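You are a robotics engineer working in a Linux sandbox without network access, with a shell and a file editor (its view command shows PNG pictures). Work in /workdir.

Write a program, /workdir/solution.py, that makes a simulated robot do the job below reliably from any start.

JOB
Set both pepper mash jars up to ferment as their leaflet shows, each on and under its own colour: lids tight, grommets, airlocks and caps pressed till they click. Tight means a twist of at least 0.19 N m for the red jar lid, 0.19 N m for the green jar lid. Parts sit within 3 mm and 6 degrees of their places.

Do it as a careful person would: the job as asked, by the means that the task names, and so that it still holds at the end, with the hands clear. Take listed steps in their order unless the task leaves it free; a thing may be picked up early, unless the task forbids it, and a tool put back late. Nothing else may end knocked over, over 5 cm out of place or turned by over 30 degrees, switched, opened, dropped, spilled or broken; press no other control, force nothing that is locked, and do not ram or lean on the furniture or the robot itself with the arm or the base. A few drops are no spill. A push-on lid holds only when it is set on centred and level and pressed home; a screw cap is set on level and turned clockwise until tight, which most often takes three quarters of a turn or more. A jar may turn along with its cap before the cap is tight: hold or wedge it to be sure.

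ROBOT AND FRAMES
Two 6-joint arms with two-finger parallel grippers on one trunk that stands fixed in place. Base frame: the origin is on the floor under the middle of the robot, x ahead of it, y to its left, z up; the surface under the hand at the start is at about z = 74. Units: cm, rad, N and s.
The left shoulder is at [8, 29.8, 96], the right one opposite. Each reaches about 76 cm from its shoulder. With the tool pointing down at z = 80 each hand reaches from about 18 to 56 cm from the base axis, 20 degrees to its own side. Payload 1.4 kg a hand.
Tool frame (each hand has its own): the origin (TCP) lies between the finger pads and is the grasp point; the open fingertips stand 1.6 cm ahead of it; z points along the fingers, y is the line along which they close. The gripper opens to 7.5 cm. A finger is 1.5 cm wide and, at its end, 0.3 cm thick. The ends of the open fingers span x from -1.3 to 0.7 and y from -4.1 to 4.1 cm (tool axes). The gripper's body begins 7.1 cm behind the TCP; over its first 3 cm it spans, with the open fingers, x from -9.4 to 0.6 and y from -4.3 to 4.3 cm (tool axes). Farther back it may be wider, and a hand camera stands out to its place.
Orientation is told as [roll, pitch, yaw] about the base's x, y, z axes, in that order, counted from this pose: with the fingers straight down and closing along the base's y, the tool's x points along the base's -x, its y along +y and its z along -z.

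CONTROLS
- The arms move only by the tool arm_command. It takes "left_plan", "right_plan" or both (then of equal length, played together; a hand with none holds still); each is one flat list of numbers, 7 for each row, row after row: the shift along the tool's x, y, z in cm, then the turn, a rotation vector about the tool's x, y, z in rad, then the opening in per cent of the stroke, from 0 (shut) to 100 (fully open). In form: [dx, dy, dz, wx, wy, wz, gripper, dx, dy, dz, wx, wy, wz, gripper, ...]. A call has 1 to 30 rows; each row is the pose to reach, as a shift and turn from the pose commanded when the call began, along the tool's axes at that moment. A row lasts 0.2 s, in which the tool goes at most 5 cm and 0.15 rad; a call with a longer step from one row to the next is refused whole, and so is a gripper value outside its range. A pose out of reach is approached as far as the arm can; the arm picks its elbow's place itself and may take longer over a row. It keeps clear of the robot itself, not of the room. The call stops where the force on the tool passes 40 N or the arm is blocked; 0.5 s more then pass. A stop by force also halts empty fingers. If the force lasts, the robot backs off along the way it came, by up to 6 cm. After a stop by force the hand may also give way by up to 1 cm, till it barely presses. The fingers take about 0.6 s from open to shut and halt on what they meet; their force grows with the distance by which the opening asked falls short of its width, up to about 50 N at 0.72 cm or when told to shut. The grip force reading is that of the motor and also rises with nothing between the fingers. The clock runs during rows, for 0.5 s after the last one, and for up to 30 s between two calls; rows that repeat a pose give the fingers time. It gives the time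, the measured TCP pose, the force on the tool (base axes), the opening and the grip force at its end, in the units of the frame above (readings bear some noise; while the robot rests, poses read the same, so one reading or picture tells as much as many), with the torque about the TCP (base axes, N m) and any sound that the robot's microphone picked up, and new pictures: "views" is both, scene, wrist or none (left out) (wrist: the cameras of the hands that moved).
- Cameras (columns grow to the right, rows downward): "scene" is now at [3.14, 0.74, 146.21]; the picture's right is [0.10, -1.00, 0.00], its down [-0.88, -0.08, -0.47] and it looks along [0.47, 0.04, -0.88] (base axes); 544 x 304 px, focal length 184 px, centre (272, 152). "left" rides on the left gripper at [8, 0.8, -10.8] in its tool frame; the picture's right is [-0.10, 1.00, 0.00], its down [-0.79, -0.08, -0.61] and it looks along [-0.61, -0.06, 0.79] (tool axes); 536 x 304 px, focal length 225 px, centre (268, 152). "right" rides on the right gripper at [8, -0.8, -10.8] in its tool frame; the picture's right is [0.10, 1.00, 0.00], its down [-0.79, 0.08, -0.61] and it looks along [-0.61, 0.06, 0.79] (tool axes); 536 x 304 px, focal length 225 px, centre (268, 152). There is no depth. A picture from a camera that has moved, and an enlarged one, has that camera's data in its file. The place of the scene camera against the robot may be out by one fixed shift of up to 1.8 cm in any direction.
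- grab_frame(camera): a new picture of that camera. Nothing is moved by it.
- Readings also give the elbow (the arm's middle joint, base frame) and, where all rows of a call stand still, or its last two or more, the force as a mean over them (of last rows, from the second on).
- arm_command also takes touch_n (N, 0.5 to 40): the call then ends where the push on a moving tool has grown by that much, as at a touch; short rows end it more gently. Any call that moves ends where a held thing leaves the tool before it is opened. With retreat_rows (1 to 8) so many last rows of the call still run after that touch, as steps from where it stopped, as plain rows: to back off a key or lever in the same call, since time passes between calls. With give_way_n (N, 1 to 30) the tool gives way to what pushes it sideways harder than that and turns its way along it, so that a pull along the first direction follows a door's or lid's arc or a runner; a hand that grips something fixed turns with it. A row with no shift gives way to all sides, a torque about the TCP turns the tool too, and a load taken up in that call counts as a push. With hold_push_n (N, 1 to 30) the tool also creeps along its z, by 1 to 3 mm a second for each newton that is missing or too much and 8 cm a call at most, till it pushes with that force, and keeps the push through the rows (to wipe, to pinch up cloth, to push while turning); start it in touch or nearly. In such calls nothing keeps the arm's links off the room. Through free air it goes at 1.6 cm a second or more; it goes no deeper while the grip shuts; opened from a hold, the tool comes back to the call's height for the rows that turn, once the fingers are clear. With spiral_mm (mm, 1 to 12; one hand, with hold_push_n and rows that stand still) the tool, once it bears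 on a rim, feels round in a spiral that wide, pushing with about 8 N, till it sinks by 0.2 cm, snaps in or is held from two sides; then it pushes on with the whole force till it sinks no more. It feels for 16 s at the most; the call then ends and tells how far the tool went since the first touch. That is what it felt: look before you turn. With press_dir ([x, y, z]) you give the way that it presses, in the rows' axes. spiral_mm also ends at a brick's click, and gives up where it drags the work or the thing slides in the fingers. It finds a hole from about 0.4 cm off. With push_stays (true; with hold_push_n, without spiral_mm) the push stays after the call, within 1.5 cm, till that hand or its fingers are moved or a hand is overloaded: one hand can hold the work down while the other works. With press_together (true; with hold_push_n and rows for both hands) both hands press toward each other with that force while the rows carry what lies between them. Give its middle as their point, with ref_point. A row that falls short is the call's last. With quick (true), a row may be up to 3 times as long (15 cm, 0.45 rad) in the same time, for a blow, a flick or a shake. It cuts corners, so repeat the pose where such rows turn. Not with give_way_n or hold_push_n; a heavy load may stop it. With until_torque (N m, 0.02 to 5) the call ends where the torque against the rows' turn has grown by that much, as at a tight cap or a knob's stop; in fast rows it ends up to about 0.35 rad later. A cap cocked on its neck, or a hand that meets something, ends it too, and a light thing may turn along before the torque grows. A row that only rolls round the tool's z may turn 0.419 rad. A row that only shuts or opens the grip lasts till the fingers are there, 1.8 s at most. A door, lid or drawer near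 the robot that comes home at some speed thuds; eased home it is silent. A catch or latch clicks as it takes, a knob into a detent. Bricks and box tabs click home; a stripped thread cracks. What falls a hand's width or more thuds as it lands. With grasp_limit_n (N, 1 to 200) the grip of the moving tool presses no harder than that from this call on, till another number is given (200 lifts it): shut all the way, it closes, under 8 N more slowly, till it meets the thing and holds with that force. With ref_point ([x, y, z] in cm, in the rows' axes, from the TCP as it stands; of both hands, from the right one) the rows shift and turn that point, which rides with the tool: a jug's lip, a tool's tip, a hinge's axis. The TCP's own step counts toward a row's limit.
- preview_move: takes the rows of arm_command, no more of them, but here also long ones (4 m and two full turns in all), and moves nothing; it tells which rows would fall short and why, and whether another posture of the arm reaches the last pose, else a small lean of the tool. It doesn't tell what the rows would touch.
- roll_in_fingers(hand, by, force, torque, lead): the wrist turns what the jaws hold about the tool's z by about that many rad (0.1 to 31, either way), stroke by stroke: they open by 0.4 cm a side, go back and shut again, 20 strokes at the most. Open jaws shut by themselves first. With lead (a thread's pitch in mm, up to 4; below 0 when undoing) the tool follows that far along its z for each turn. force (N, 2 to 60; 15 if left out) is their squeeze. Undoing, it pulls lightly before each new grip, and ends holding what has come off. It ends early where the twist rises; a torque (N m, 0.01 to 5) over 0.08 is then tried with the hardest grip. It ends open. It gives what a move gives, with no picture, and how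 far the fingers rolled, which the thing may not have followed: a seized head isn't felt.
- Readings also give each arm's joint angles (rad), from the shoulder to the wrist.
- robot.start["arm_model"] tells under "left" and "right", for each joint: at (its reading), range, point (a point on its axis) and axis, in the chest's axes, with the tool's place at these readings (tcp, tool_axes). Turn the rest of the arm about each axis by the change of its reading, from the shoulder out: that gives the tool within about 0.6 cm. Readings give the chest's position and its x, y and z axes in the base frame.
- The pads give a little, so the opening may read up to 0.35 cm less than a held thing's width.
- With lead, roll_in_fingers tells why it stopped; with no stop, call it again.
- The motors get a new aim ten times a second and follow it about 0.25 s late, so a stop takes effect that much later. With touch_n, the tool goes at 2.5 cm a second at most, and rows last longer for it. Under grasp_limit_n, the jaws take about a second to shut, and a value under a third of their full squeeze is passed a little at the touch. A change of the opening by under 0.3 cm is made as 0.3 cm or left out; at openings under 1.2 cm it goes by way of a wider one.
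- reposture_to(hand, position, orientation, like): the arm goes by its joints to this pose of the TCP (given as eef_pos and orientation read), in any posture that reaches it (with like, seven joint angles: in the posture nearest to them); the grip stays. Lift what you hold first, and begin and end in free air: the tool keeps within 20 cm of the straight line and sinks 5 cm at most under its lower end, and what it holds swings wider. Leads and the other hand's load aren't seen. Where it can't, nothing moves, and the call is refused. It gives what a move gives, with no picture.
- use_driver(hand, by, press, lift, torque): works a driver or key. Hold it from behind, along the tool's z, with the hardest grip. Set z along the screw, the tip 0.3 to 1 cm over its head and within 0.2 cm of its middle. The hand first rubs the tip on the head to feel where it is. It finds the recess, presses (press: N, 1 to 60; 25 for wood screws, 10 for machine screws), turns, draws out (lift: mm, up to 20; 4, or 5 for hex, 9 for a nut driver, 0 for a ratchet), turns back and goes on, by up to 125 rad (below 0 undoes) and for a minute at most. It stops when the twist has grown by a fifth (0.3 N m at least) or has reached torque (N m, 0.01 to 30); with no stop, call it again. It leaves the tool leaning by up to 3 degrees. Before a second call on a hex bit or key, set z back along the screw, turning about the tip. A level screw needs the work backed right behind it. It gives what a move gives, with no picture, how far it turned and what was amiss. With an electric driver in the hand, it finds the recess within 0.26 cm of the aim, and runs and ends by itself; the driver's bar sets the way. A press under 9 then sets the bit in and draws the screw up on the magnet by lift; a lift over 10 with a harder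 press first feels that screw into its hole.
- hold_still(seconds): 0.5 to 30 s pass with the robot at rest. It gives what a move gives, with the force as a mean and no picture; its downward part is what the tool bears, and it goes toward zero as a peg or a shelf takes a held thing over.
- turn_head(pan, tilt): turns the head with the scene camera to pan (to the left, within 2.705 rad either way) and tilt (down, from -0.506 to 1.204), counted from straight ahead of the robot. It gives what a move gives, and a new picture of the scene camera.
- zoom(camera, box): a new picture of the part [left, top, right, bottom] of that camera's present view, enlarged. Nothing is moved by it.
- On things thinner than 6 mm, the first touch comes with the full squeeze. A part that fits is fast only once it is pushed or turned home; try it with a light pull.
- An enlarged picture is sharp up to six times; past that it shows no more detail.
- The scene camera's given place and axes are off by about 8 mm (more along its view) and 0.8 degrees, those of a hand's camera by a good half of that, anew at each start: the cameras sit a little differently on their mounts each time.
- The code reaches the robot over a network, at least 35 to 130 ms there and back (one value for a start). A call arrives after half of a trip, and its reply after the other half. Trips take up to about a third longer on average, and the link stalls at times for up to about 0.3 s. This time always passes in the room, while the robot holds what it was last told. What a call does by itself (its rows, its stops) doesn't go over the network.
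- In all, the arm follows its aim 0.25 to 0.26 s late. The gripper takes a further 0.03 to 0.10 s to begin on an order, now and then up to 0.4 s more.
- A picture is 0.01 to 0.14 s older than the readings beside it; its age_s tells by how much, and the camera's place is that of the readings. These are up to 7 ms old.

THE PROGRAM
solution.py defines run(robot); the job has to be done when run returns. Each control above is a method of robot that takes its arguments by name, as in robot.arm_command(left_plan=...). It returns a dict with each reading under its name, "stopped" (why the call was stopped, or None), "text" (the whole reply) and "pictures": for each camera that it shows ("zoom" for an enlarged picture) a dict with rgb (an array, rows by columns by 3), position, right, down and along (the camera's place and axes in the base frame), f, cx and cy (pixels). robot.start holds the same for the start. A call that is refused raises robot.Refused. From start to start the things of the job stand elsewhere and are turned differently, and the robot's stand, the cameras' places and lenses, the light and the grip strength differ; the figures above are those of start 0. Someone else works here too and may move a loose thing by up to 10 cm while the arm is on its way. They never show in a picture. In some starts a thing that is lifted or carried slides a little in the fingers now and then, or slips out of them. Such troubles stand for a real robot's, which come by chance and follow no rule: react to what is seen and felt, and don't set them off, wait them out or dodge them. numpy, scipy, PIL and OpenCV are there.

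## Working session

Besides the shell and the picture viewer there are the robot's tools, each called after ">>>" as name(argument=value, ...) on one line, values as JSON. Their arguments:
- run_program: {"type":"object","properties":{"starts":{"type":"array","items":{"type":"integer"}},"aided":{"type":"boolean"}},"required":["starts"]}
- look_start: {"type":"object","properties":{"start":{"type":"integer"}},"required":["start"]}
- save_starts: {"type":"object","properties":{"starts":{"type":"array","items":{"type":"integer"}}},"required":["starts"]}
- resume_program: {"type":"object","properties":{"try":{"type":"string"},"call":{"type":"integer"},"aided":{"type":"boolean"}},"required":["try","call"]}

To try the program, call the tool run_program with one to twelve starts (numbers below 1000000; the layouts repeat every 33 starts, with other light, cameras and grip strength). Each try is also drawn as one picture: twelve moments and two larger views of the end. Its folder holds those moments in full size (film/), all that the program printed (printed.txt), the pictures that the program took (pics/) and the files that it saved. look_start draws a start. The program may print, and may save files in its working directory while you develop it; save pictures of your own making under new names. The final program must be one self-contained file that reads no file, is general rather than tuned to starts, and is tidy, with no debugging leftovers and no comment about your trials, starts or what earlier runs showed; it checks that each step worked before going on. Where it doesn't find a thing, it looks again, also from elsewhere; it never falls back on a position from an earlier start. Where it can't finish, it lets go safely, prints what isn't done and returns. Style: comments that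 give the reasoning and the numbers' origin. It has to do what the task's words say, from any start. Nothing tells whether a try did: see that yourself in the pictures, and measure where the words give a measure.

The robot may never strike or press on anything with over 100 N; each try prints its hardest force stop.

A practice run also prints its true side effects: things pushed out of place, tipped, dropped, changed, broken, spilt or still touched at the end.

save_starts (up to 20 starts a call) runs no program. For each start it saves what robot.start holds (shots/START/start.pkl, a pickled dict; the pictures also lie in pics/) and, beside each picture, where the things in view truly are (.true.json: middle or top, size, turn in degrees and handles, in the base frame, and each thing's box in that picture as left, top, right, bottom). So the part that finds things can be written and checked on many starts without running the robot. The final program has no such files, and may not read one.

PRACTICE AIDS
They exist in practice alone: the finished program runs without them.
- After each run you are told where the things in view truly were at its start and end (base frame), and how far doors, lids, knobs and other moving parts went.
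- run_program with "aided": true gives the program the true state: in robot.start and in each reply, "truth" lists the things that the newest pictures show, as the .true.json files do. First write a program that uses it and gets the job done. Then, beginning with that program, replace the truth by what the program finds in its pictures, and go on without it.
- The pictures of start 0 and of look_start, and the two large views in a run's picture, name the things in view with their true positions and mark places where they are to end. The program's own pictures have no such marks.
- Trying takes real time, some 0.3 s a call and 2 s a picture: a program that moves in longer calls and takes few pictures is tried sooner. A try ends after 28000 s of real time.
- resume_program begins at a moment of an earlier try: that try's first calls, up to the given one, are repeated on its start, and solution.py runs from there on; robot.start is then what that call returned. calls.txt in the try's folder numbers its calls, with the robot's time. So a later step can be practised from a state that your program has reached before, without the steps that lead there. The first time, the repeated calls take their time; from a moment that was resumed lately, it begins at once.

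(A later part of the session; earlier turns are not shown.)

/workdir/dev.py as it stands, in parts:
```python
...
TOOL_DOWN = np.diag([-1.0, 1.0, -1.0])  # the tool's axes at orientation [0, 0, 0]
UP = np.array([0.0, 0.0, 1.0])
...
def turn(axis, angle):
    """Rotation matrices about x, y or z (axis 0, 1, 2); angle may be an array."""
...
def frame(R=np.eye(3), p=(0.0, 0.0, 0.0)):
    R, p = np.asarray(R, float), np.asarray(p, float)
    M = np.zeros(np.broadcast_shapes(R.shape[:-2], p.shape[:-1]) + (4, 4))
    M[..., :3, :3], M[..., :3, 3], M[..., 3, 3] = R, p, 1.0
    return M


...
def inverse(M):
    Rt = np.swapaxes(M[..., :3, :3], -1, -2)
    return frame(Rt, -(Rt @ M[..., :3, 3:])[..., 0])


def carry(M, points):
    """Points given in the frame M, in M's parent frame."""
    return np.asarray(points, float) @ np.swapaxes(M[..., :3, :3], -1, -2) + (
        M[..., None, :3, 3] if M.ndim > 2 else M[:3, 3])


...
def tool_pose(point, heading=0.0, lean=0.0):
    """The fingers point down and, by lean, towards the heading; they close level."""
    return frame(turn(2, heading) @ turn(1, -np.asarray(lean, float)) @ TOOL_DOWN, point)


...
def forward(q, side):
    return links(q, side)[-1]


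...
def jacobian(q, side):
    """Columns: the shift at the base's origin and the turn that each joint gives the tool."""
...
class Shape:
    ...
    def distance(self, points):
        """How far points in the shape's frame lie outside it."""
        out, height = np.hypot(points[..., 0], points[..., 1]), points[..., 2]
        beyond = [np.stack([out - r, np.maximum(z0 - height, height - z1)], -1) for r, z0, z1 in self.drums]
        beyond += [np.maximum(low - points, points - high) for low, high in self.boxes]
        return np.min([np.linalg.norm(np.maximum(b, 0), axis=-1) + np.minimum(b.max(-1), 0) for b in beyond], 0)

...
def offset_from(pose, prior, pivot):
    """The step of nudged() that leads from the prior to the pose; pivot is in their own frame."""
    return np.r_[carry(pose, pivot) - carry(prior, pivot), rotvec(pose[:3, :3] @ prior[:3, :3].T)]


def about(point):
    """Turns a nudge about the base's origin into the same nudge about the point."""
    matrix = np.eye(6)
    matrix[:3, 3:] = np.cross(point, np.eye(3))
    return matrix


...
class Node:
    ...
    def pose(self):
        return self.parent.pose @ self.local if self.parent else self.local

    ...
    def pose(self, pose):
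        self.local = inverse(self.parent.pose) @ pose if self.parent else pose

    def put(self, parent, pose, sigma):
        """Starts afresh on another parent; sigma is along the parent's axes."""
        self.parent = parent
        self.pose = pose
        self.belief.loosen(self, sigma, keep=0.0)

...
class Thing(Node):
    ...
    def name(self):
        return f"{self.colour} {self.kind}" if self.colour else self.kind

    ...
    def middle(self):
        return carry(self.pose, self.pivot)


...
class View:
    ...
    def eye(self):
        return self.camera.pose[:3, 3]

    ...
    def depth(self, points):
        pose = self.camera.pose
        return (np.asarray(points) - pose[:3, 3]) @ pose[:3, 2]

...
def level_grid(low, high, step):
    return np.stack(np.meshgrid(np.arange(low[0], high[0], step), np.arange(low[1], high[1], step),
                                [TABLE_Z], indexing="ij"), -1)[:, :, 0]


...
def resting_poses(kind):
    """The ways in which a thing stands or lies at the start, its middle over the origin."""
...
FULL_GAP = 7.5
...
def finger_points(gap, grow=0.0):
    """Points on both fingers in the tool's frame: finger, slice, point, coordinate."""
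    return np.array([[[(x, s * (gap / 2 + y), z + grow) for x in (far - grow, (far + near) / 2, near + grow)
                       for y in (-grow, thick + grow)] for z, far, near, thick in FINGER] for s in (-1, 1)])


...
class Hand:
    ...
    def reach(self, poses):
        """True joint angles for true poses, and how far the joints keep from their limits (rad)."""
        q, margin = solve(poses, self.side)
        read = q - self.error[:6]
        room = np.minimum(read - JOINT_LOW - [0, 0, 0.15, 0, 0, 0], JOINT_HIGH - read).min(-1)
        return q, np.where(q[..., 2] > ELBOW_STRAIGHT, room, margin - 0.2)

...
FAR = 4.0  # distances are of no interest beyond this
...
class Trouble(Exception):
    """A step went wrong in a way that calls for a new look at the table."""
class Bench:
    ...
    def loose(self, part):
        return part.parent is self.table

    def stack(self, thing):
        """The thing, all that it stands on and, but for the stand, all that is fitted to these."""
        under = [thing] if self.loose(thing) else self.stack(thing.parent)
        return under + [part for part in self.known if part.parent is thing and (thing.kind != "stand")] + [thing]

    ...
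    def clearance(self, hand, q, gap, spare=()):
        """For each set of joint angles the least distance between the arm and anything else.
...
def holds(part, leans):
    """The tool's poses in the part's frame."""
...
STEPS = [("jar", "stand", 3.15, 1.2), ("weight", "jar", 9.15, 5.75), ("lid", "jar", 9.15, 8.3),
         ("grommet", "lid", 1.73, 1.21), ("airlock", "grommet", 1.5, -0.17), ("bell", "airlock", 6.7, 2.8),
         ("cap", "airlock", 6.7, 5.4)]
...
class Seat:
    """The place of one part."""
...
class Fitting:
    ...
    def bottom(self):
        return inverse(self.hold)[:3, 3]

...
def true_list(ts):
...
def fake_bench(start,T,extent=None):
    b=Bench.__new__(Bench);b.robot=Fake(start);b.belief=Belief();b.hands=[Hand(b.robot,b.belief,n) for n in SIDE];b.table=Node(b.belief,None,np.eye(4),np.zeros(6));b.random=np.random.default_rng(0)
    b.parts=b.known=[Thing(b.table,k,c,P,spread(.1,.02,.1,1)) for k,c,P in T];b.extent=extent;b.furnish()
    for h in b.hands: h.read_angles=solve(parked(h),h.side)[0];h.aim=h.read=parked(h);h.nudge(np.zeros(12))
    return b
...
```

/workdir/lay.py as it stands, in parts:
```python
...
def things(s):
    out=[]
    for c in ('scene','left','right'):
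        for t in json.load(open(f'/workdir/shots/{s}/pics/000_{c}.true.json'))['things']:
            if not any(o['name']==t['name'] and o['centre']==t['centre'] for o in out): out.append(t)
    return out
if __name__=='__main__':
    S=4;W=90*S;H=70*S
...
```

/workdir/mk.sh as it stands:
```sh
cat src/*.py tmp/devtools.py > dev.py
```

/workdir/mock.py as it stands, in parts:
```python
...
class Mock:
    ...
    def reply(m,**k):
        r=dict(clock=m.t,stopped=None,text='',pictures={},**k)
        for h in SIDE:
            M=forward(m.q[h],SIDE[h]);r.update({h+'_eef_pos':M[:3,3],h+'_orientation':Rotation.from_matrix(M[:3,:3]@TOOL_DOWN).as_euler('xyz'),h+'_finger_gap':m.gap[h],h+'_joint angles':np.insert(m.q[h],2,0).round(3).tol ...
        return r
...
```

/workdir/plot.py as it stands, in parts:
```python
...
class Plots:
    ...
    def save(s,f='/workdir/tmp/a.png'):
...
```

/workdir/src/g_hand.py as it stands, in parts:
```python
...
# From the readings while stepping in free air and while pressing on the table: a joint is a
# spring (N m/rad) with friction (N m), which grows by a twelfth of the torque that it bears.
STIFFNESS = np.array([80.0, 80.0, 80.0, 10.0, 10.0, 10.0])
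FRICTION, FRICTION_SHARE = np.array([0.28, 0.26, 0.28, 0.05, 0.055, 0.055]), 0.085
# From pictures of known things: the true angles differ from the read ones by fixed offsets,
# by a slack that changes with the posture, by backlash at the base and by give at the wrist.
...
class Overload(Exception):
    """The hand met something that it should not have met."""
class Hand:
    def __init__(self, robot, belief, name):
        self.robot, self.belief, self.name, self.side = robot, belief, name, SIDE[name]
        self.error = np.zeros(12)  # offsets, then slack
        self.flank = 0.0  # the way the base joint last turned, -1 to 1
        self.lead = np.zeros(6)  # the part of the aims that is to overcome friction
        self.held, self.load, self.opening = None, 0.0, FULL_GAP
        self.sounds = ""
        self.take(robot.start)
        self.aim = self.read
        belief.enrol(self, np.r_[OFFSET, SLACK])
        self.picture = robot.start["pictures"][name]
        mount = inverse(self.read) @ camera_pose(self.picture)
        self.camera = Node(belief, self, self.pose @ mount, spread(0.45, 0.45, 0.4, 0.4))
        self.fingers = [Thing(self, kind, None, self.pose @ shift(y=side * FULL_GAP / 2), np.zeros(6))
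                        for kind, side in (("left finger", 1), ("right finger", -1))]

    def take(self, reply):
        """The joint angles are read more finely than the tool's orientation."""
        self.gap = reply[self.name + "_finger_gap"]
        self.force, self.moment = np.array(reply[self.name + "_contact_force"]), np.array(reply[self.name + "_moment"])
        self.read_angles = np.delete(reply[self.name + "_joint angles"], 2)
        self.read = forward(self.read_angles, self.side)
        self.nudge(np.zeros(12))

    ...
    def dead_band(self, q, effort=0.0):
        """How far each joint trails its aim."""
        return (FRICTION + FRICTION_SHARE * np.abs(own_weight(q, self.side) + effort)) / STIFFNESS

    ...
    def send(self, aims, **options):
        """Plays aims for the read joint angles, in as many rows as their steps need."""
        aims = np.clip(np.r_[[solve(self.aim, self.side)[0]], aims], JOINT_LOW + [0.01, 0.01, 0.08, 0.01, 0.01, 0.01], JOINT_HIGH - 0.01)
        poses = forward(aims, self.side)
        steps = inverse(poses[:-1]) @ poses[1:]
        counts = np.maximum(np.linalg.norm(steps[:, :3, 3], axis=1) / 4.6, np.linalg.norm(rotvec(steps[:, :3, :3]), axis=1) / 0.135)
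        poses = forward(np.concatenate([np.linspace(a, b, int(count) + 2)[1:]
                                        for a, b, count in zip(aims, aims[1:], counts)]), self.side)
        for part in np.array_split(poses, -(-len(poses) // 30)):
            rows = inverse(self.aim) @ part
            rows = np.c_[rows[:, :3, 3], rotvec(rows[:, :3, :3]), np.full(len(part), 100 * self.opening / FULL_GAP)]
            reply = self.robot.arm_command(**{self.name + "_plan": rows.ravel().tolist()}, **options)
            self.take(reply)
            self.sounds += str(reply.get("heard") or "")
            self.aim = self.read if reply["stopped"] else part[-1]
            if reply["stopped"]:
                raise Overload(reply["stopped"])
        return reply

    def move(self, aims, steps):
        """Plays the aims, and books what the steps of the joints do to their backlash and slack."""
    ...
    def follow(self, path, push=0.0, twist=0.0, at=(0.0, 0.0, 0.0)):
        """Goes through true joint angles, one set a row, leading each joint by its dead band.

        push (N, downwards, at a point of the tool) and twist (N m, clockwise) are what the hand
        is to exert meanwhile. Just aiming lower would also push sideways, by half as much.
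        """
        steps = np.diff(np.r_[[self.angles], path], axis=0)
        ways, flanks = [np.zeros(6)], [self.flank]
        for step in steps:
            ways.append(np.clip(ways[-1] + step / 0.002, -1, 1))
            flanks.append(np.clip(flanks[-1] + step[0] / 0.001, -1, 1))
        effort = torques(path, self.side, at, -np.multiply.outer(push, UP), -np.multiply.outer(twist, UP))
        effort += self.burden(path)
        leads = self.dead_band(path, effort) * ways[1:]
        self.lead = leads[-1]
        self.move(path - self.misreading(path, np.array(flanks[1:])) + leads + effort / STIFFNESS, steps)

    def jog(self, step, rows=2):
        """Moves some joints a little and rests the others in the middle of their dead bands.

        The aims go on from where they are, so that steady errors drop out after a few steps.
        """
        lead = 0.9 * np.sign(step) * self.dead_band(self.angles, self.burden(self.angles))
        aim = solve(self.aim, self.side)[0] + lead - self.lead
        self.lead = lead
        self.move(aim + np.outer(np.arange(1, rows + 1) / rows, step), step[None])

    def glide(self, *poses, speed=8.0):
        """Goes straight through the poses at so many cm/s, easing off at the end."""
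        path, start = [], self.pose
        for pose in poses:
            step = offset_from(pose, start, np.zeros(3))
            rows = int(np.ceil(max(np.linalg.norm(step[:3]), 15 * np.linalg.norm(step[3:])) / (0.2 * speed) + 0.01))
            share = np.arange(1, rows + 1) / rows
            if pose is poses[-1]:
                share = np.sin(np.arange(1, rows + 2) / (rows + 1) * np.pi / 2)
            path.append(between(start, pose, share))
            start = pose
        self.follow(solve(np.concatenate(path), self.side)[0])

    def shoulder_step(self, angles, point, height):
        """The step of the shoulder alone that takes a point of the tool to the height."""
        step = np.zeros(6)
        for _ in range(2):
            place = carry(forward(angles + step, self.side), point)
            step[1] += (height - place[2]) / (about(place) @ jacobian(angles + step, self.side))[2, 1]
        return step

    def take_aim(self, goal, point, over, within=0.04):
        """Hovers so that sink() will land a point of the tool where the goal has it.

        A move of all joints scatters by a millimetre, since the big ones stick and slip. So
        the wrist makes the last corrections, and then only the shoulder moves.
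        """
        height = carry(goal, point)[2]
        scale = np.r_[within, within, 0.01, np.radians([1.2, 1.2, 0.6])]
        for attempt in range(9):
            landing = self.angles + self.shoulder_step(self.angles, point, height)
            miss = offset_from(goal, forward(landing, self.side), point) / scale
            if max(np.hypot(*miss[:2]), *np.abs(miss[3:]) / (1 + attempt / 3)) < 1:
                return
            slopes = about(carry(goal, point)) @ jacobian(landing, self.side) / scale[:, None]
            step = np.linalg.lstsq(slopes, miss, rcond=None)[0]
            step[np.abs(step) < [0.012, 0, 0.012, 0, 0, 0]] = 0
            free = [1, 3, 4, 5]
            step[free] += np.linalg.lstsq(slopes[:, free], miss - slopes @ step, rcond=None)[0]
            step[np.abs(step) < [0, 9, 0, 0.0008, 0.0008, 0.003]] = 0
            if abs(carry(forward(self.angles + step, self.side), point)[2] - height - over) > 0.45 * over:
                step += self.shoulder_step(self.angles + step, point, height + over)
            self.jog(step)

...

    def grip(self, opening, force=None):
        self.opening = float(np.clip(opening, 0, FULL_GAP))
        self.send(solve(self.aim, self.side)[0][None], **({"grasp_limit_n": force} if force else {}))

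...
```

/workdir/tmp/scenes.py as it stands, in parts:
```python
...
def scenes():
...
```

```bash
cd /workdir && cp -r src old/src_ctx4 && python3 - <<'E'
import re
p='src/g_hand.py';s=open(p).read()
def rep(a,b):
    global s
    assert s.count(a)==1,(a,s.count(a));s=s.replace(a,b)
rep('''FRICTION, FRICTION_SHARE = np.array([0.28, 0.26, 0.28, 0.05, 0.055, 0.055]), 0.085
''','''FRICTION = np.array([0.28, 0.26, 0.28, 0.06, 0.055, 0.055])
FRICTION_SHARE = np.array([0.085, 0.085, 0.085, 0.04, 0.085, 0.085])
PULSE_GAIN = np.array([0.4, 0.7, 0.3, 0.1, 0.4, 0.4])  # how much more than a small step its pulse must be
''')
rep("which grows by a twelfth of the torque that it bears.","which grows by a share of the torque that it bears.")
rep('''        self.lead = np.zeros(6)  # the part of the aims that is to overcome friction
''','')
rep('''        self.read_angles = np.delete(reply[self.name + "_joint angles"], 2)
        self.read = forward(self.read_angles, self.side)
''','''        q = np.delete(reply[self.name + "_joint angles"], 2)
        place = forward(q, self.side)[:3, 3]
        self.read_angles = q + 0.8 * np.linalg.pinv((about(place) @ jacobian(q, self.side))[:3], 0.1) @ (reply[self.name + "_eef_pos"] - place)
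        self.read = forward(self.read_angles, self.side)
''')
rep('"""The joint angles are read more finely than the tool\'s orientation."""','"""The joint angles are read more finely than the tool\'s orientation, and its position more finely still."""')
rep('''            self.aim = self.read if reply["stopped"] else part[-1]
            if reply["stopped"]:
                raise Overload(reply["stopped"])
        return reply
''','''            self.aim = part[-1]
            if reply["stopped"]:
                self.stay(reply)
                raise Overload(reply["stopped"])

    def stay(self, reply):
        """A stop leaves the robot with an aim that it doesn't tell, so it is given a known one."""
        self.aim = self.read
        try:
            self.take(self.robot.reposture_to(
                hand=self.name, position=self.aim[:3, 3].tolist(), like=list(reply[self.name + "_joint angles"]),
                orientation=Rotation.from_matrix(self.aim[:3, :3] @ TOOL_DOWN).as_euler("xyz").tolist()))
        except self.robot.Refused:
            pass  # the unknown aim is less than a centimetre from here
''')
rep('''        self.lead = leads[-1]
''','')
i=s.index('    def jog(');j=s.index('    def glide(')
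s=s[:i]+'''    def jog(self, step):
        """Moves some joints a little and rests all of them in the middle of their dead bands.

        A short pulse lands within 3 mrad; a slow ramp sticks and slips, and scatters twice as far.
        """
        burden = self.burden(self.angles)
        rest = self.read_angles + step + burden / STIFFNESS
        pulse = np.sign(step) * (self.dead_band(self.angles, burden) + 0.002) + np.clip(PULSE_GAIN * step, -0.01, 0.01)
        self.move(np.array([rest + pulse, rest]), step[None])

'''+s[j:]
i=s.index('    def take_aim(');j=s.index('    def grip(')
s=s[:i]+'''    def take_aim(self, goal, point, over, within=0.05):
        """Hovers so that sink() will land a point of the tool where the goal has it.

        A move of all joints scatters by a millimetre, since the big ones stick and slip. So
        the wrist makes the last corrections, and then only the shoulder moves.
        Tells whether the hand had to move.
        """
        height = carry(goal, point)[2]
        scale = np.r_[within, within, 0.01, np.radians([1.2, 1.2, 0.8])]
        for attempt in range(10):
            landing = self.angles + self.shoulder_step(self.angles, point, height)
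            miss = offset_from(goal, forward(landing, self.side), point) / scale
            if max(np.hypot(*miss[:2]) / (1 + attempt / 10), *np.abs(miss[3:]) / (1 + attempt / 3)) < 1:
                break
            slopes = about(carry(goal, point)) @ jacobian(landing, self.side) / scale[:, None]
            step = np.linalg.lstsq(slopes, miss, rcond=None)[0]
            step[np.abs(step) < [0.012, 0, 0.014, 0, 0, 0]] = 0
            free = [1, 3, 4, 5]
            step[free] += np.linalg.lstsq(slopes[:, free], miss - slopes @ step, rcond=None)[0]
            step[np.abs(step) < [0, 9, 0, 0.0013, 0.0013, 0.005]] = 0
            if abs(carry(forward(self.angles + step, self.side), point)[2] - height - over) > 0.5 * over:
                step += self.shoulder_step(self.angles + step, point, height + over)
            self.jog(step)
        return attempt > 0

    def sink(self, point, height, within=0.08):
        """Takes a point of the tool up or down to the height by the shoulder alone.

        Tells whether it got there; on what is in the way it presses with about 2 N.
        """
        for _ in range(6):
            before = carry(self.pose, point)[2]
            if abs(height - before) < within:
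                return True
            way = np.clip(height - before, -0.9, 0.9)
            self.jog(self.shoulder_step(self.angles, point, before + way))
            if abs(way) > 0.3 and (carry(self.pose, point)[2] - before) / way < 0.25:
                break
        return False

'''+s[j:]
open(p,'w').write(s)
E
grep -n "lead" src/*.py | head
```

```text
src/d_belief.py:19:    """The step of nudged() that leads from the prior to the pose; pivot is in their own frame."""
src/g_hand.py:144:        """Goes through true joint angles, one set a row, leading each joint by its dead band.
src/g_hand.py:156:        leads = self.dead_band(path, effort) * ways[1:]
src/g_hand.py:157:        self.move(path - self.misreading(path, np.array(flanks[1:])) + leads + effort / STIFFNESS, steps)
```

```bash
cd /workdir && for s in 4 5 13; do echo "== $s"; awk '/^(red|green) grommet/{p=1} p' runs/017_start$s/log.txt | cut -c1-120 | head -42; done
```

```text
== 4
green grommet right [ 0.98 25.    1.    1.  ] gap 1.97 
  look t215 est [-0.06 -0.14] z 3.32 tilt 0.5 | true [ 0.  -0.2] z 3.20 tilt 0/0 #36 met 0.84 0.84
  look t217 est [-0.03 -0.15] z 2.22 tilt 0.2 | true [ 0.  -0.2] z 2.10 tilt 0/0 #37 met 0.85 0.82
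  sunk(4) lag2 0 t223 est [-0.09 -0.09] z 1.27 tilt 0.5  
  look t223 est [-0.06 -0.04] z 1.40 tilt 0.3 | true [ 0.  -0.1] z 1.30 tilt 0/0 #38 met 0.86 0.87
    push 4.0 F [7.5 4.2 7. ] z 1.27 [  0.  -5.   9. -10.   0.   0.] off 2.7
  look t225 est [-0.02 -0.03] z 1.40 tilt 0.3 | true [0. 0.] z 1.30 tilt 0/0 #39 met 0.87 0.89
  look t228 est [-0.   -0.03] z 1.40 tilt 0.4 | true [0.1 0. ] z 1.30 tilt 0/0 #40 met 0.78 0.92
    push 4.0 F [7.7 3.8 8.7] z 2.98 [ 0. -4.  4. -1.  0.  0.] off 2.7
    push 8.0 F [-6.1 -3.3  7.8] z 2.86 [ 0.  3. -8. 10. -2.  0.] off 5.2
    push 12.0 F [ 4.7  3.1 11.8] z 2.73 [ 0. -2.  2.  8.  0. -2.] off 6.7
    push 16.0 F [ 1.   0.1 17.3] z 2.53 [ 0. -0. -0. 13. -2. -2.] off 9.8
   [238] heard snap
    push 20.0 F [-2.   0.4 20.2] z 2.19 [ 0. -3.  8. 11.  1.  0.] off 11.5
    push 24.0 F [ 1.2  2.  26.9] z 1.95 [ 0. -7. 10. 16. -2. -1.] off 13.9
  look t243 est [-0.07 -0.07] z 1.35 tilt 0.5 | true [0. 0.] z 1.20 tilt 0/0 #41 met 0.75 0.92
green airlock right [ 0.94 75.    0.96  0.99] gap 3.25 
  look t265 est [-0.44  0.08] z 2.62 tilt 1.6 | true [-0.6 -0.1] z 2.70 tilt 1/0 #45 met 0.77 0.42
  look t267 est [-0.18  0.02] z 1.89 tilt 0.3 | true [-0.3 -0.1] z 2.00 tilt 1/0 #46 met 0.78 0.55
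  sunk(9) lag2 3 t277 est [-0.05  0.01] z 1.20 tilt 0.3  
  look t277 est [-0.09  0.03] z 1.29 tilt 0.2 | true [-0.1  0. ] z 1.40 tilt 0/0 #47 met 0.84 0.57
    push 4.0 F [2.4 1.4 4.2] z 0.16 [-0. 12.  6.  5. -1.  0.] off 4.0
    push 8.0 F [ 0.2 -0.6  7.8] z -0.47 [-0.  5.  7. -3. -2.  1.] off 9.0
   [282] STOP stopped in row 3 (right hand): the arm was blocked; the commanded pose is now the measured one
== 5
red grommet left [ 1. 25.  1.  1.] gap 2.02 
  look t208 est [0.18 0.04] z 2.95 tilt 1.4 | true [ 0.5 -0.2] z 2.90 tilt 4/0 #35 met 0.84 0.27
  look t210 est [-0.12  0.  ] z 1.78 tilt 0.9 | true [ 0.3 -0.2] z 1.70 tilt 4/0 #36 met 0.84 0.31
  sunk(9) lag2 13 t221 est [ 0.12 -0.1 ] z 1.70 tilt 0.1  
  look t222 est [-0.01 -0.11] z 1.85 tilt 0.4 | true [ 0.3 -0.3] z 1.90 tilt 3/0 #37 met 0.84 0.31
  sunk(9) lag2 12 t233 est [ 0.29 -0.17] z 1.65 tilt 0.6  
  look t234 est [ 0.11 -0.1 ] z 2.16 tilt 0.8 | true [ 0.4 -0.3] z 2.20 tilt 3/0 #38 met 0.89 0.26
  sunk(1) lag2 14 t237 est [ 0.1  -0.17] z 1.65 tilt 0.7  
  look t237 est [ 0.1  -0.17] z 1.69 tilt 1.0 | true [ 0.4 -0.4] z 1.80 tilt 2/0 #39 met 0.82 0.35
    push 4.0 F [ 5.8 -1.9  9. ] z 1.58 [ 0. -4.  5. -2.  0. -0.] off 2.7
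  look t239 est [ 0.11 -0.16] z 1.71 tilt 1.5 | true [ 0.5 -0.4] z 1.80 tilt 2/0 #40 met 0.83 0.36
  look t242 est [-0.06 -0.14] z 1.36 tilt 1.7 | true [ 0.1 -0.1] z 1.00 tilt 30/0 #41 met 0.48 0.26
    push 4.0 F [0.1 0.1 6.7] z 3.29 [ 0.  1.  0.  1.  0. -0.] off 2.6
    push 8.0 F [ 3.2 -1.  11.4] z 3.22 [ 0. -3.  2.  1.  1.  1.] off 4.6
    push 12.0 F [ 0.7 -0.3 14.1] z 3.19 [ 0. -4.  1.  4.  0. -1.] off 6.4
    push 16.0 F [ 1.2 -0.3 15.9] z 3.03 [ 0. -2.  3.  7.  1.  1.] off 8.1
   [256] heard snap
    push 20.0 F [ 0.5 -1.  19.9] z 2.40 [ 0.  3. 10.  3.  0.  1.] off 9.6
    push 24.0 F [-0.6  1.  27.6] z 2.12 [ 0. -5.  9. 17.  0.  0.] off 11.6
  look t260 est [-0.05 -0.13] z 1.37 tilt 1.4 | true [0. 0.] z 1.20 tilt 0/0 #42 met 0.30 0.27
red airlock left [ 0.97 70.    1.    0.98] gap 3.31 
  look t303 est [-0.28 -0.24] z 2.38 tilt 0.6 | true [-0.1 -0.6] z 2.40 tilt 2/0 #49 met 0.77 0.39
  look t305 est [ 0.01 -0.22] z 1.90 tilt 0.3 | true [ 0.2 -0.6] z 1.90 tilt 2/0 #50 met 0.82 0.40
  sunk(2) lag2 12 t308 est [ 0.1  -0.11] z 1.49 tilt 0.1  
  look t310 est [ 0.1  -0.12] z 1.85 tilt 0.6 | true [ 0.2 -0.3] z 1.70 tilt 3/0 #51 met 0.79 0.51
  sunk(9) lag2 4 t320 est [ 0.01 -0.24] z 1.41 tilt 0.3  
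  look t322 est [-0.01 -0.27] z 1.65 tilt 1.4 | true [-0.1 -0.3] z 1.60 tilt 3/0 #52 met 0.82 0.61
  sunk(9) lag2 6 t332 est [ 0.23 -0.22] z 1.41 tilt 0.9  
  look t332 est [ 0.27 -0.26] z 1.52 tilt 1.6 | true [ 0.1 -0.3] z 1.50 tilt 2/1 #53 met 0.85 0.64
    push 4.0 F [-0.7  1.   6.8] z 1.38 [ 0.  0.  3. -7.  5.  2.] off 4.6
    push 8.0 F [0.1 0.1 5.6] z -0.13 [ 0. 20.  2. 17.  3. -3.] off 7.0
   [336] heard snap
    push 12.0 F [-4.4  0.7 16.2] z -0.64 [ 0. -6. 12.  9.  3.  5.] off 11.7
   [338] STOP stopped in row 3 (left hand): the arm was blocked; the commanded pose is now the measured one
== 13
red grommet left [ 0.98 30.    1.    1.  ] gap 1.85 
  look t237 est [-0.19  0.06] z 3.18 tilt 0.4 | true [-0.1  0. ] z 3.10 tilt 1/0 #40 met 0.89 0.85
  look t238 est [0.08 0.02] z 2.16 tilt 0.2 | true [0.2 0. ] z 2.00 tilt 1/0 #41 met 0.92 0.83
  sunk(1) lag2 12 t241 est [0.07 0.01] z 1.85 tilt 0.1  
  look t242 est [-0.23  0.09] z 1.93 tilt 0.6 | true [0.  0.1] z 1.80 tilt 0/0 #42 met 0.91 0.87
  sunk(6) lag2 18 t250 est [-0.01  0.02] z 1.80 tilt 0.6  
  look t251 est [-0.18  0.09] z 1.76 tilt 0.7 | true [0. 0.] z 1.70 tilt 0/0 #43 met 0.92 0.92
  sunk(9) lag2 9 t262 est [ 0.17 -0.17] z 1.81 tilt 0.4  
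  look t262 est [ 0.19 -0.06] z 1.91 tilt 0.3 | true [ 0.4 -0.1] z 1.80 tilt 1/0 #44 met 0.92 0.84
    push 4.0 F [ 3.8 -1.3  8.1] z 1.88 [ 0. -1. -4.  3. -0.  0.] off 3.3
  look t264 est [ 0.2  -0.04] z 1.94 tilt 0.3 | true [ 0.4 -0.1] z 1.80 tilt 1/0 #45 met 0.93 0.83
  look t267 est [ 0.06 -0.01] z 1.49 tilt 1.6 | true [0.1 0. ] z 1.10 tilt 21/0 #46 met 0.66 0.87
    push 4.0 F [-11.4   3.4   2.6] z 3.32 [-0. -0. -2.  4. -0. -1.] off 3.2
    push 8.0 F [-3.6  1.8  7.6] z 3.20 [-0.  0. -3.  7.  1.  2.] off 5.9
    push 12.0 F [ 3.2 -0.9 13.3] z 3.03 [-0. -3.  5.  3.  1. -1.] off 8.2
    push 16.0 F [-0.5  0.1 17.9] z 2.89 [-0. -4.  4. 10. -2. -1.] off 10.8
    push 20.0 F [-3.1  0.7 20.6] z 2.55 [-0. -3.  6. 14. -0.  0.] off 12.9
   [283] heard snap
   [283] STOP stopped in row 3 (left hand): the arm was blocked (hand on something outside); the commanded pose is now t
```

```bash
cd /workdir && cat > tmp/al.py <<'E'
"""Airlock reach over all shown layouts, from the truth."""
from dev import *
from lay import things
import sys
start=pickle.load(open('shots/0/start.pkl','rb'));maps=pickle.load(open('tmp/maps.pkl','rb'))
for s in range(20):
    T=things(s)
    print(s,'ext',maps[s][1] if s in maps else '',[(t['name'][:1],t['centre'][:2],t['yaw']) for t in T if t['name'] in('red airlock','green airlock')],[t['centre'][:2] for t in T if 'rack' in t['name']],[(t['centre'][:2],t['yaw']) for t in T if 'stand' in t['name']])
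E
./py tmp/al.py
```

```text
0 ext (array([ 24. , -26.5]), array([86.75, 47.  ])) [('r', [63.8, 38.6], 127.0), ('g', [45.6, -21.3], -48.0)] [[54.0, 38.5]] [([46.2, 11.8], 87.0)]
1 ext (array([ 25.25, -25.  ]), array([89.75, 48.75])) [('r', [35.3, 30.6], -98.0), ('g', [43.2, -13.9], -29.0)] [[53.8, -19.1]] [([50.4, 10.0], -90.0)]
2 ext (array([ 30. , -18.5]), array([93.  , 55.25])) [('r', [46.5, 52.1], 151.0), ('g', [61.6, -17.9], -60.0)] [[59.0, 43.5]] [([55.4, 15.0], -90.0)]
3 ext (array([ 35., -23.]), array([99.  , 50.75])) [('r', [67.8, 27.2], 112.0), ('g', [44.7, -18.2], 35.0)] [[64.0, 38.5]] [([63.1, 9.8], -94.0)]
4 ext (array([ 27.25, -29.25]), array([91.25, 44.5 ])) [('r', [45.8, 34.7], 129.0), ('g', [28.8, -20.3], 127.0)] [[54.0, 33.5]] [([53.9, 3.6], -91.0)]
5 ext (array([ 26.25, -31.25]), array([89., 42.])) [('r', [59.3, 13.5], 121.0), ('g', [48.9, -19.4], 159.0)] [[54.0, 33.5]] [([49.4, 4.4], -93.0)]
6 ext (array([ 19., -31.]), array([82.25, 43.  ])) [('r', [48.4, 24.3], -115.0), ('g', [52.8, -29.8], -45.0)] [[49.0, 33.5]] [([46.5, 4.0], -91.0)]
7 ext (array([ 24.75, -26.5 ]), array([87.75, 47.  ])) [('r', [61.2, 23.3], 96.0), ('g', [38.7, -2.5], 90.0)] [[54.0, 38.5]] [([49.6, 11.2], -92.0)]
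8 ext (array([ 24.75, -30.5 ]), array([88.  , 42.75])) [('r', [58.6, 29.7], -97.0), ('g', [62.9, -28.4], 109.0)] [[53.9, 33.5]] [([50.1, 7.0], -49.0)]
9 ext (array([ 31.5 , -30.75]), array([95.25, 42.75])) [('r', [78.7, 30.1], -125.0), ('g', [71.1, -22.8], -6.0)] [[59.0, 33.5]] [([58.0, -1.9], -97.0)]
10 ext  [('r', [70.7, 30.7], 82.0), ('g', [48.8, -22.0], -159.0)] [] [([60.4, 5.2], 88.0)]
11 ext (array([ 35.25, -31.25]), array([98.25, 42.25])) [('r', [45.3, 24.8], -178.0), ('g', [71.4, -19.2], 38.0)] [[64.0, 33.5]] [([61.3, 5.5], -83.0)]
12 ext  [('g', [46.5, -4.7], -49.0)] [[54.0, 38.5], [54.0, -18.5]] [([51.5, 14.9], -88.0)]
13 ext (array([ 28.75, -30.75]), array([92.75, 43.25])) [('r', [38.2, 40.6], 123.0), ('g', [41.7, -23.5], 90.0)] [[59.0, 33.5]] [([57.9, 4.7], -97.0)]
14 ext  [('r', [41.9, 45.0], 140.0), ('g', [49.0, -14.6], 76.0)] [[59.0, 38.5]] [([55.4, 10.0], -90.0)]
15 ext  [('r', [48.3, 33.2], 68.0), ('g', [71.0, -26.2], -177.0)] [[59.0, 33.5]] [([54.4, 5.2], -114.0)]
16 ext  [('r', [66.5, 34.4], -68.0), ('g', [68.9, -20.3], -22.0)] [[59.0, -23.5]] [([58.2, 1.6], -96.0)]
17 ext  [('r', [46.3, 30.2], -155.0), ('g', [44.3, -9.3], 144.0)] [[59.0, -23.5]] [([56.7, 8.2], 90.0)]
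18 ext  [('r', [39.8, 39.0], -40.0), ('g', [64.1, -11.1], 180.0)] [[59.0, 33.5], [59.0, -23.5]] [([54.2, 7.4], -89.0)]
19 ext  [('r', [39.1, 37.0], 66.0), ('g', [70.9, -14.4], -143.0)] [[54.0, -18.5]] [([50.4, 10.0], -90.0)]
```

```bash
cd /workdir && cat > src/i_grips.py <<'E'


# ---------------------------------------------------------------------------
# Choosing a hand and a grip that suit both the part's place and its goal
# ---------------------------------------------------------------------------

PINCH = np.array([0.15, 0.0, 1.15])  # the point of the tool that goes on a part's axis
SPINS = np.radians(np.arange(0, 360, 6))


class Grip:
    """A way to hold a part across its axis, at several leans of the fingers against that axis.

    Where the part stands, the fingertips are at the given height over its bottom. Where it
    lies, they pinch that height of its axis and reach past it by depth.
    """

    def __init__(self, width, squeeze, height, leans=np.arange(0, 81, 5), depth=None, rolls=(0,)):
        self.width, self.squeeze, self.opening = width, squeeze, min(width + 1.7, FULL_GAP)
        self.leans, self.rolls, self.lying = np.radians(leans), np.radians(rolls), depth is not None
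        self.holds = tool_pose(np.zeros(3), 0.0, self.leans)  # the tool's poses in the part's frame
        self.holds[:, :3, 3] = height * UP - self.holds[:, :3, :3] @ PINCH
        tips = carry(self.holds, finger_points(0).reshape(-1, 3))
        if self.lying:
            side = np.sign(self.leans)
            self.holds[:, 0, 3] += side * (depth - (side[:, None] * tips[..., 0]).max(1))
        else:
            self.holds[:, 2, 3] += height - tips[..., 2].min(1)

    def tools(self, pose, upright=False):
        """The tool's poses on a part at that pose, by lean and by turn about the part's axis."""
        if upright or not self.lying:
            return spun(pose, SPINS) @ self.holds[:, None]
        level = np.arctan2(-pose[2, 1], -pose[2, 0])  # its x then points down, and the fingers close level
        return spun(pose, level + np.pi * (self.leans < 0)[:, None] + self.rolls) @ self.holds[:, None]


# The fingertips stay clear of the table, of the lid under a grommet and of the shoulders of a
# jar. Rubber and thin parts get a light squeeze; the full one flattens a grommet to half its width.
STANDING = {"jar": Grip(4.84, 50, 7.65), "weight": Grip(1.44, 30, 1.05), "lid": Grip(5.56, 50, 0.35),
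            "grommet": Grip(2.38, 3, 0.72), "airlock": Grip(3.25, 45, 4.7), "bell": Grip(2.22, 15, 1.9),
            "cap": Grip(3.94, 20, 0.35)}
# An airlock that lies across the arm's reach or by a wall is drawn nearer by its stem, which
# is so far off the table that the fingers can close aslant.
ACROSS = np.r_[np.arange(45, 156, 5), -np.arange(45, 156, 5)]
LYING = {"airlock": [Grip(3.25, 45, 4.6, ACROSS, 1.24, (0, -10, 10)),
                     Grip(0.9, 30, 0.85, -np.arange(80, 141, 10), 0.65, (0, -12, 12, -24, 24, -36, 36, -46, 46))]}


def grips_for(part):
    """The first one also serves to fit the part."""
    return [STANDING[part.kind]] if part.pose[2, 2] > 0.7 else LYING[part.kind]


def spun(pose, spins):
    return pose @ frame(turn(2, spins))


def ease(bench, hand, tools, opening, spare, limit=600):
    """How well the arm takes each of the tool poses: 1 is with ease, under 0 not at all."""
    flat = tools.reshape(-1, 4, 4)
    q, margin = hand.reach(flat)
    # Past the limits, the wrist should not be bent far aside and the fingers should close level.
    score = np.minimum((margin - 0.04) / 0.25, 1) - 0.15 * (q[:, 4] - np.pi / 2) ** 2 - 0.02 * q[:, 5] ** 2
    score *= 1 - np.abs(flat[:, 2, 1])
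    chosen = np.flatnonzero(score > 0)
    for some in np.array_split(chosen, len(chosen) // limit + 1) if len(chosen) else ():
        room = bench.clearance(hand, q[some], opening, spare)
        score[some] = np.where(room > 0.15, score[some] * (np.minimum(room / 1.5, 1) * 0.9 + 0.1 * room / FAR), room - 0.15)
    return score.reshape(tools.shape[:-2])


def seat_ease(bench, hand, grip, seat):
    """The ease of each lean and spin at the seat and just above it."""
    spare = bench.stack(seat.host)
    score = np.minimum(*(ease(bench, hand, grip.tools(seat.at(seat.home + up), True), grip.opening, spare) for up in (0.0, 3.0)))
    if seat.kind == "lid":  # it is turned on at once, clockwise
        score = np.min([np.roll(score, steps, 1) for steps in range(7)], 0)
    if grip.lying:  # flatter than this, the lid hides the grommet from the camera
        score[(grip.leans < 0) | (grip.leans > np.radians(76))] = -1
    # A moderate lean shows the camera most and loads the wrist least.
    best = np.radians(50 if grip.lying else 25)
    return score * (1 - 0.35 * np.minimum((grip.leans - best) ** 2, 2))[:, None]


def free_spots(bench, part):
    """Poses in which the part could be put down on the table."""
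    low, high = bench.extent
    points = level_grid(low + 7, high - 6, 5.0).reshape(-1, 3) + UP
    for other in bench.known:
        if other is not part:
            points = points[other.shape.distance(carry(inverse(other.pose), points)) > part.shape.size + 1.0]
    poses = resting_poses(part.kind)[::3 if part.kind == "airlock" else 99]
    return (frame(p=points * [1, 1, 0])[:, None] @ poses).reshape(-1, 4, 4)


def both(a, b):
    """The ease of two poses that are both needed."""
    return np.where(np.minimum(a, b) > 0, 0.8 * np.minimum(a, b) + 0.2 * np.maximum(a, b), 0)


def plan_move(bench, part, seat, shun=0.0):
    """Gives a hand, a grip, the tool's pose in the part's frame, and where to put the part down
    first, if at all. With shun, chance has that much of a say, so that a new try differs."""
    def for_hands(tools, grip):
        return np.array([ease(bench, hand, tools, grip.opening, spare) for hand in bench.hands])

    spare = [bench.top] + bench.stack(part)
    grips = grips_for(part)
    picks = [for_hands(grip.tools(part.pose), grip) for grip in grips]
    seats = np.array([seat_ease(bench, hand, grips[0], seat) for hand in bench.hands])
    if part.kind == "jar":  # square, so it fits its pocket in four ways only
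        onward = np.max([np.roll(seats, quarter * len(SPINS) // 4, 2) for quarter in range(4)], 0)
    else:
        onward = seats.max(2, keepdims=True)
    score, grip, spot = both(picks[0], onward), grips[0], None
    if score.max() < 0.4:
        spots = free_spots(bench, part)
        stops = [np.moveaxis(for_hands(np.array([way.tools(pose)[:, ::9 if way.lying else 3] for pose in spots]), way).max(3), 1, 0)
                 for way in grips]
        # Where no one stop will do, any stop that gives the next plan much choice is a gain.
        then = both(stops[0], seats.max(2)).max((1, 2))
        gain = then + 0.02 * (stops[0] > 0.3).mean((1, 2))
        best = score.max()
        for way, pick, stop in zip(grips, picks, stops):
            worth = both(both(pick.max(2), stop).max((1, 2)), gain) * np.where(then > 0, 0.6, 0.01)
            if worth.max() > best:
                best, at = worth.max(), np.argmax(worth)
                score, grip, spot = both(pick, stop[at][..., None]), way, spots[at]
    if score.max() <= 0:
        raise Trouble(f"the {part.name} is out of reach")
    score = score * (1 + shun * bench.random.random(score.shape))
    side, lean, spin = np.unravel_index(np.argmax(score), score.shape)
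    plan_move.last = (score.max(), np.degrees(grip.leans[lean]), picks[0].max(), seats.max())
    return bench.hands[side], grip, inverse(part.pose) @ grip.tools(part.pose)[lean, spin], spot
E
cat > tmp/pl.py <<'E'
"""Offline planning over the shown layouts, from the truth: pl.py [kind] [starts]"""
from dev import *
from lay import things
import sys
start=pickle.load(open('shots/0/start.pkl','rb'));maps=pickle.load(open('tmp/maps.pkl','rb'))
only=[a for a in sys.argv[1:] if not a.isdigit()];S=[int(a) for a in sys.argv[1:] if a.isdigit()] or range(20)
def layout(s):
    if s in maps: return maps[s]
    T=true_list(things(s));r=[P[:2,3] for k,c,P in T if k=='rack']
    r=np.array([64,33.5]) if not r else r[0]+(0,57*(r[0][1]<0))
    return T,(r+(-28.5,-64.3),r+(35,9.3))
if __name__=='__main__':
  for s in S:
    T,ext=layout(s);b=fake_bench(start,T,ext);o=[];t0=time.time();got={}
    for kind,hk,mouth,home in STEPS:
        for col in ('red','green'):
            ps=[p for p in b.known if p.kind==kind and p.colour in (col,None) and b.loose(p)]
            host=[p for p in b.known if p.kind=='stand'][0] if hk=='stand' else got[hk,col]
            seat=Seat(kind,col,host,mouth,home)
            if not ps: p=Thing(b.table,kind,col,np.eye(4),np.zeros(6));b.known.append(p)
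            else:
                p=min(ps,key=lambda p:np.linalg.norm(p.middle-seat.at(0)[:3,3]));tag=''
                for _ in range(3 if kind in only or not only else 0):
                    try: h,grip,g,spot=plan_move(b,p,seat)
                    except Trouble: tag+='XXX(%.0f,%.0f)'%tuple(p.middle[:2]);break
                    tag+='%s%s%d/%d'%(h.name[0].upper(),'s'*(grip.width<1),plan_move.last[1],100*plan_move.last[0])
                    if grip.lying: tag+='r%d'%np.degrees(np.arcsin(abs((p.pose@g)[2,1])))
                    if spot is None: break
                    p.pose=spot;tag+='>'
                if tag: o.append(kind[:2]+' '+tag)
            p.put(host,seat.at(home),np.zeros(6));got[kind,col]=p
    print(s,'%.0fs'%(time.time()-t0),', '.join(o),flush=True)
E
sh mk.sh && ./py tmp/pl.py airlock
```

```text
0 5s ai L105/48r9>L65/97r0, ai Rs-119/89r0>R70/91r0
1 3s ai L75/93r0, ai Rs-90/99r0>L65/97r0
2 2s ai XXX(62,-16)
3 2s ai Ls-110/59r23>L70/94r0, ai R75/50r9
4 0s ai L75/79r9, ai R75/93r0
5 3s ai L130/78r9>L70/96r0, ai R75/65r9
6 3s ai L75/91r0, ai XXX(51,-31)
7 2s ai L100/80r9>L65/98r0, ai R75/93r0
8 3s ai L105/97r0>L70/96r0, ai R59/69r9
9 4s ai Ls-110/22r45>L75/93r0, ai XXX(73,-24)
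10 3s ai Ls-80/34r36>L70/94r0, ai R119/99r0>L65/95r0
11 2s ai L75/61r9, ai Rs-110/23r23>R70/94r0
12 0s ai R75/91r0
13 0s ai L59/90r0, ai R65/95r0
14 3s ai L65/69r9, ai Rs-90/98r0>L65/96r0
15 2s ai L70/82r0, ai R135/95r0>R70/96r0
16 5s ai Ls-90/51r36>R65/96r0, ai R-50/95r0>L70/95r0
17 0s ai L75/80r9, ai R75/91r0
18 5s ai Ls-119/82r0>L70/94r0, ai R125/98r0>L65/96r0
19 3s ai L55/85r0, ai R135/46r9>L65/97r0
```

```bash
cd /workdir && cat > tmp/v.py <<'E'
from dev import *
S={int(n.split('start')[1]):(p,T) for n,p,T in pickle.load(open('tmp/scenes.pkl','rb'))}
ims=[Image.fromarray((255*(S[s][0]['rgb']/255.)**.7).astype(np.uint8)) for s in (2,6)]
print([i.size for i in ims])
ims=[i.resize((i.width*2//3,i.height*2//3)) for i in ims]
M=Image.new('RGB',(max(i.width for i in ims),sum(i.height for i in ims)));y=0
for i in ims: M.paste(i,(0,y));y+=i.height
M.save('tmp/a.png')
maps=pickle.load(open('tmp/maps.pkl','rb'))
for s in (2,6): print([(k,c,P[:2,3].round()) for k,c,P in maps[s][0] if k in('airlock','rack')],len(maps[s][0]),[(k,c,P[:2,3].round()) for k,c,P in S[s][1] if k in('airlock','rack')])
E
./py tmp/v.py
```

```text
[(1632, 912), (1632, 912)]
[('rack', None, array([ 59., -12.])), ('rack', None, array([59., 45.])), ('airlock', 'green', array([ 59., -18.]))] 17 [('airlock', 'red', array([44., 54.])), ('airlock', 'green', array([ 63., -21.])), ('rack', None, array([59., 44.])), ('rack', None, array([ 59., -14.]))]
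[('rack', None, array([ 47., -25.])), ('rack', None, array([48., 32.])), ('airlock', 'red', array([46., 20.])), ('airlock', 'green', array([ 49., -33.]))] 18 [('airlock', 'red', array([47., 21.])), ('airlock', 'green', array([ 55., -32.])), ('rack', None, array([49., 34.])), ('rack', None, array([ 49., -24.]))]
```

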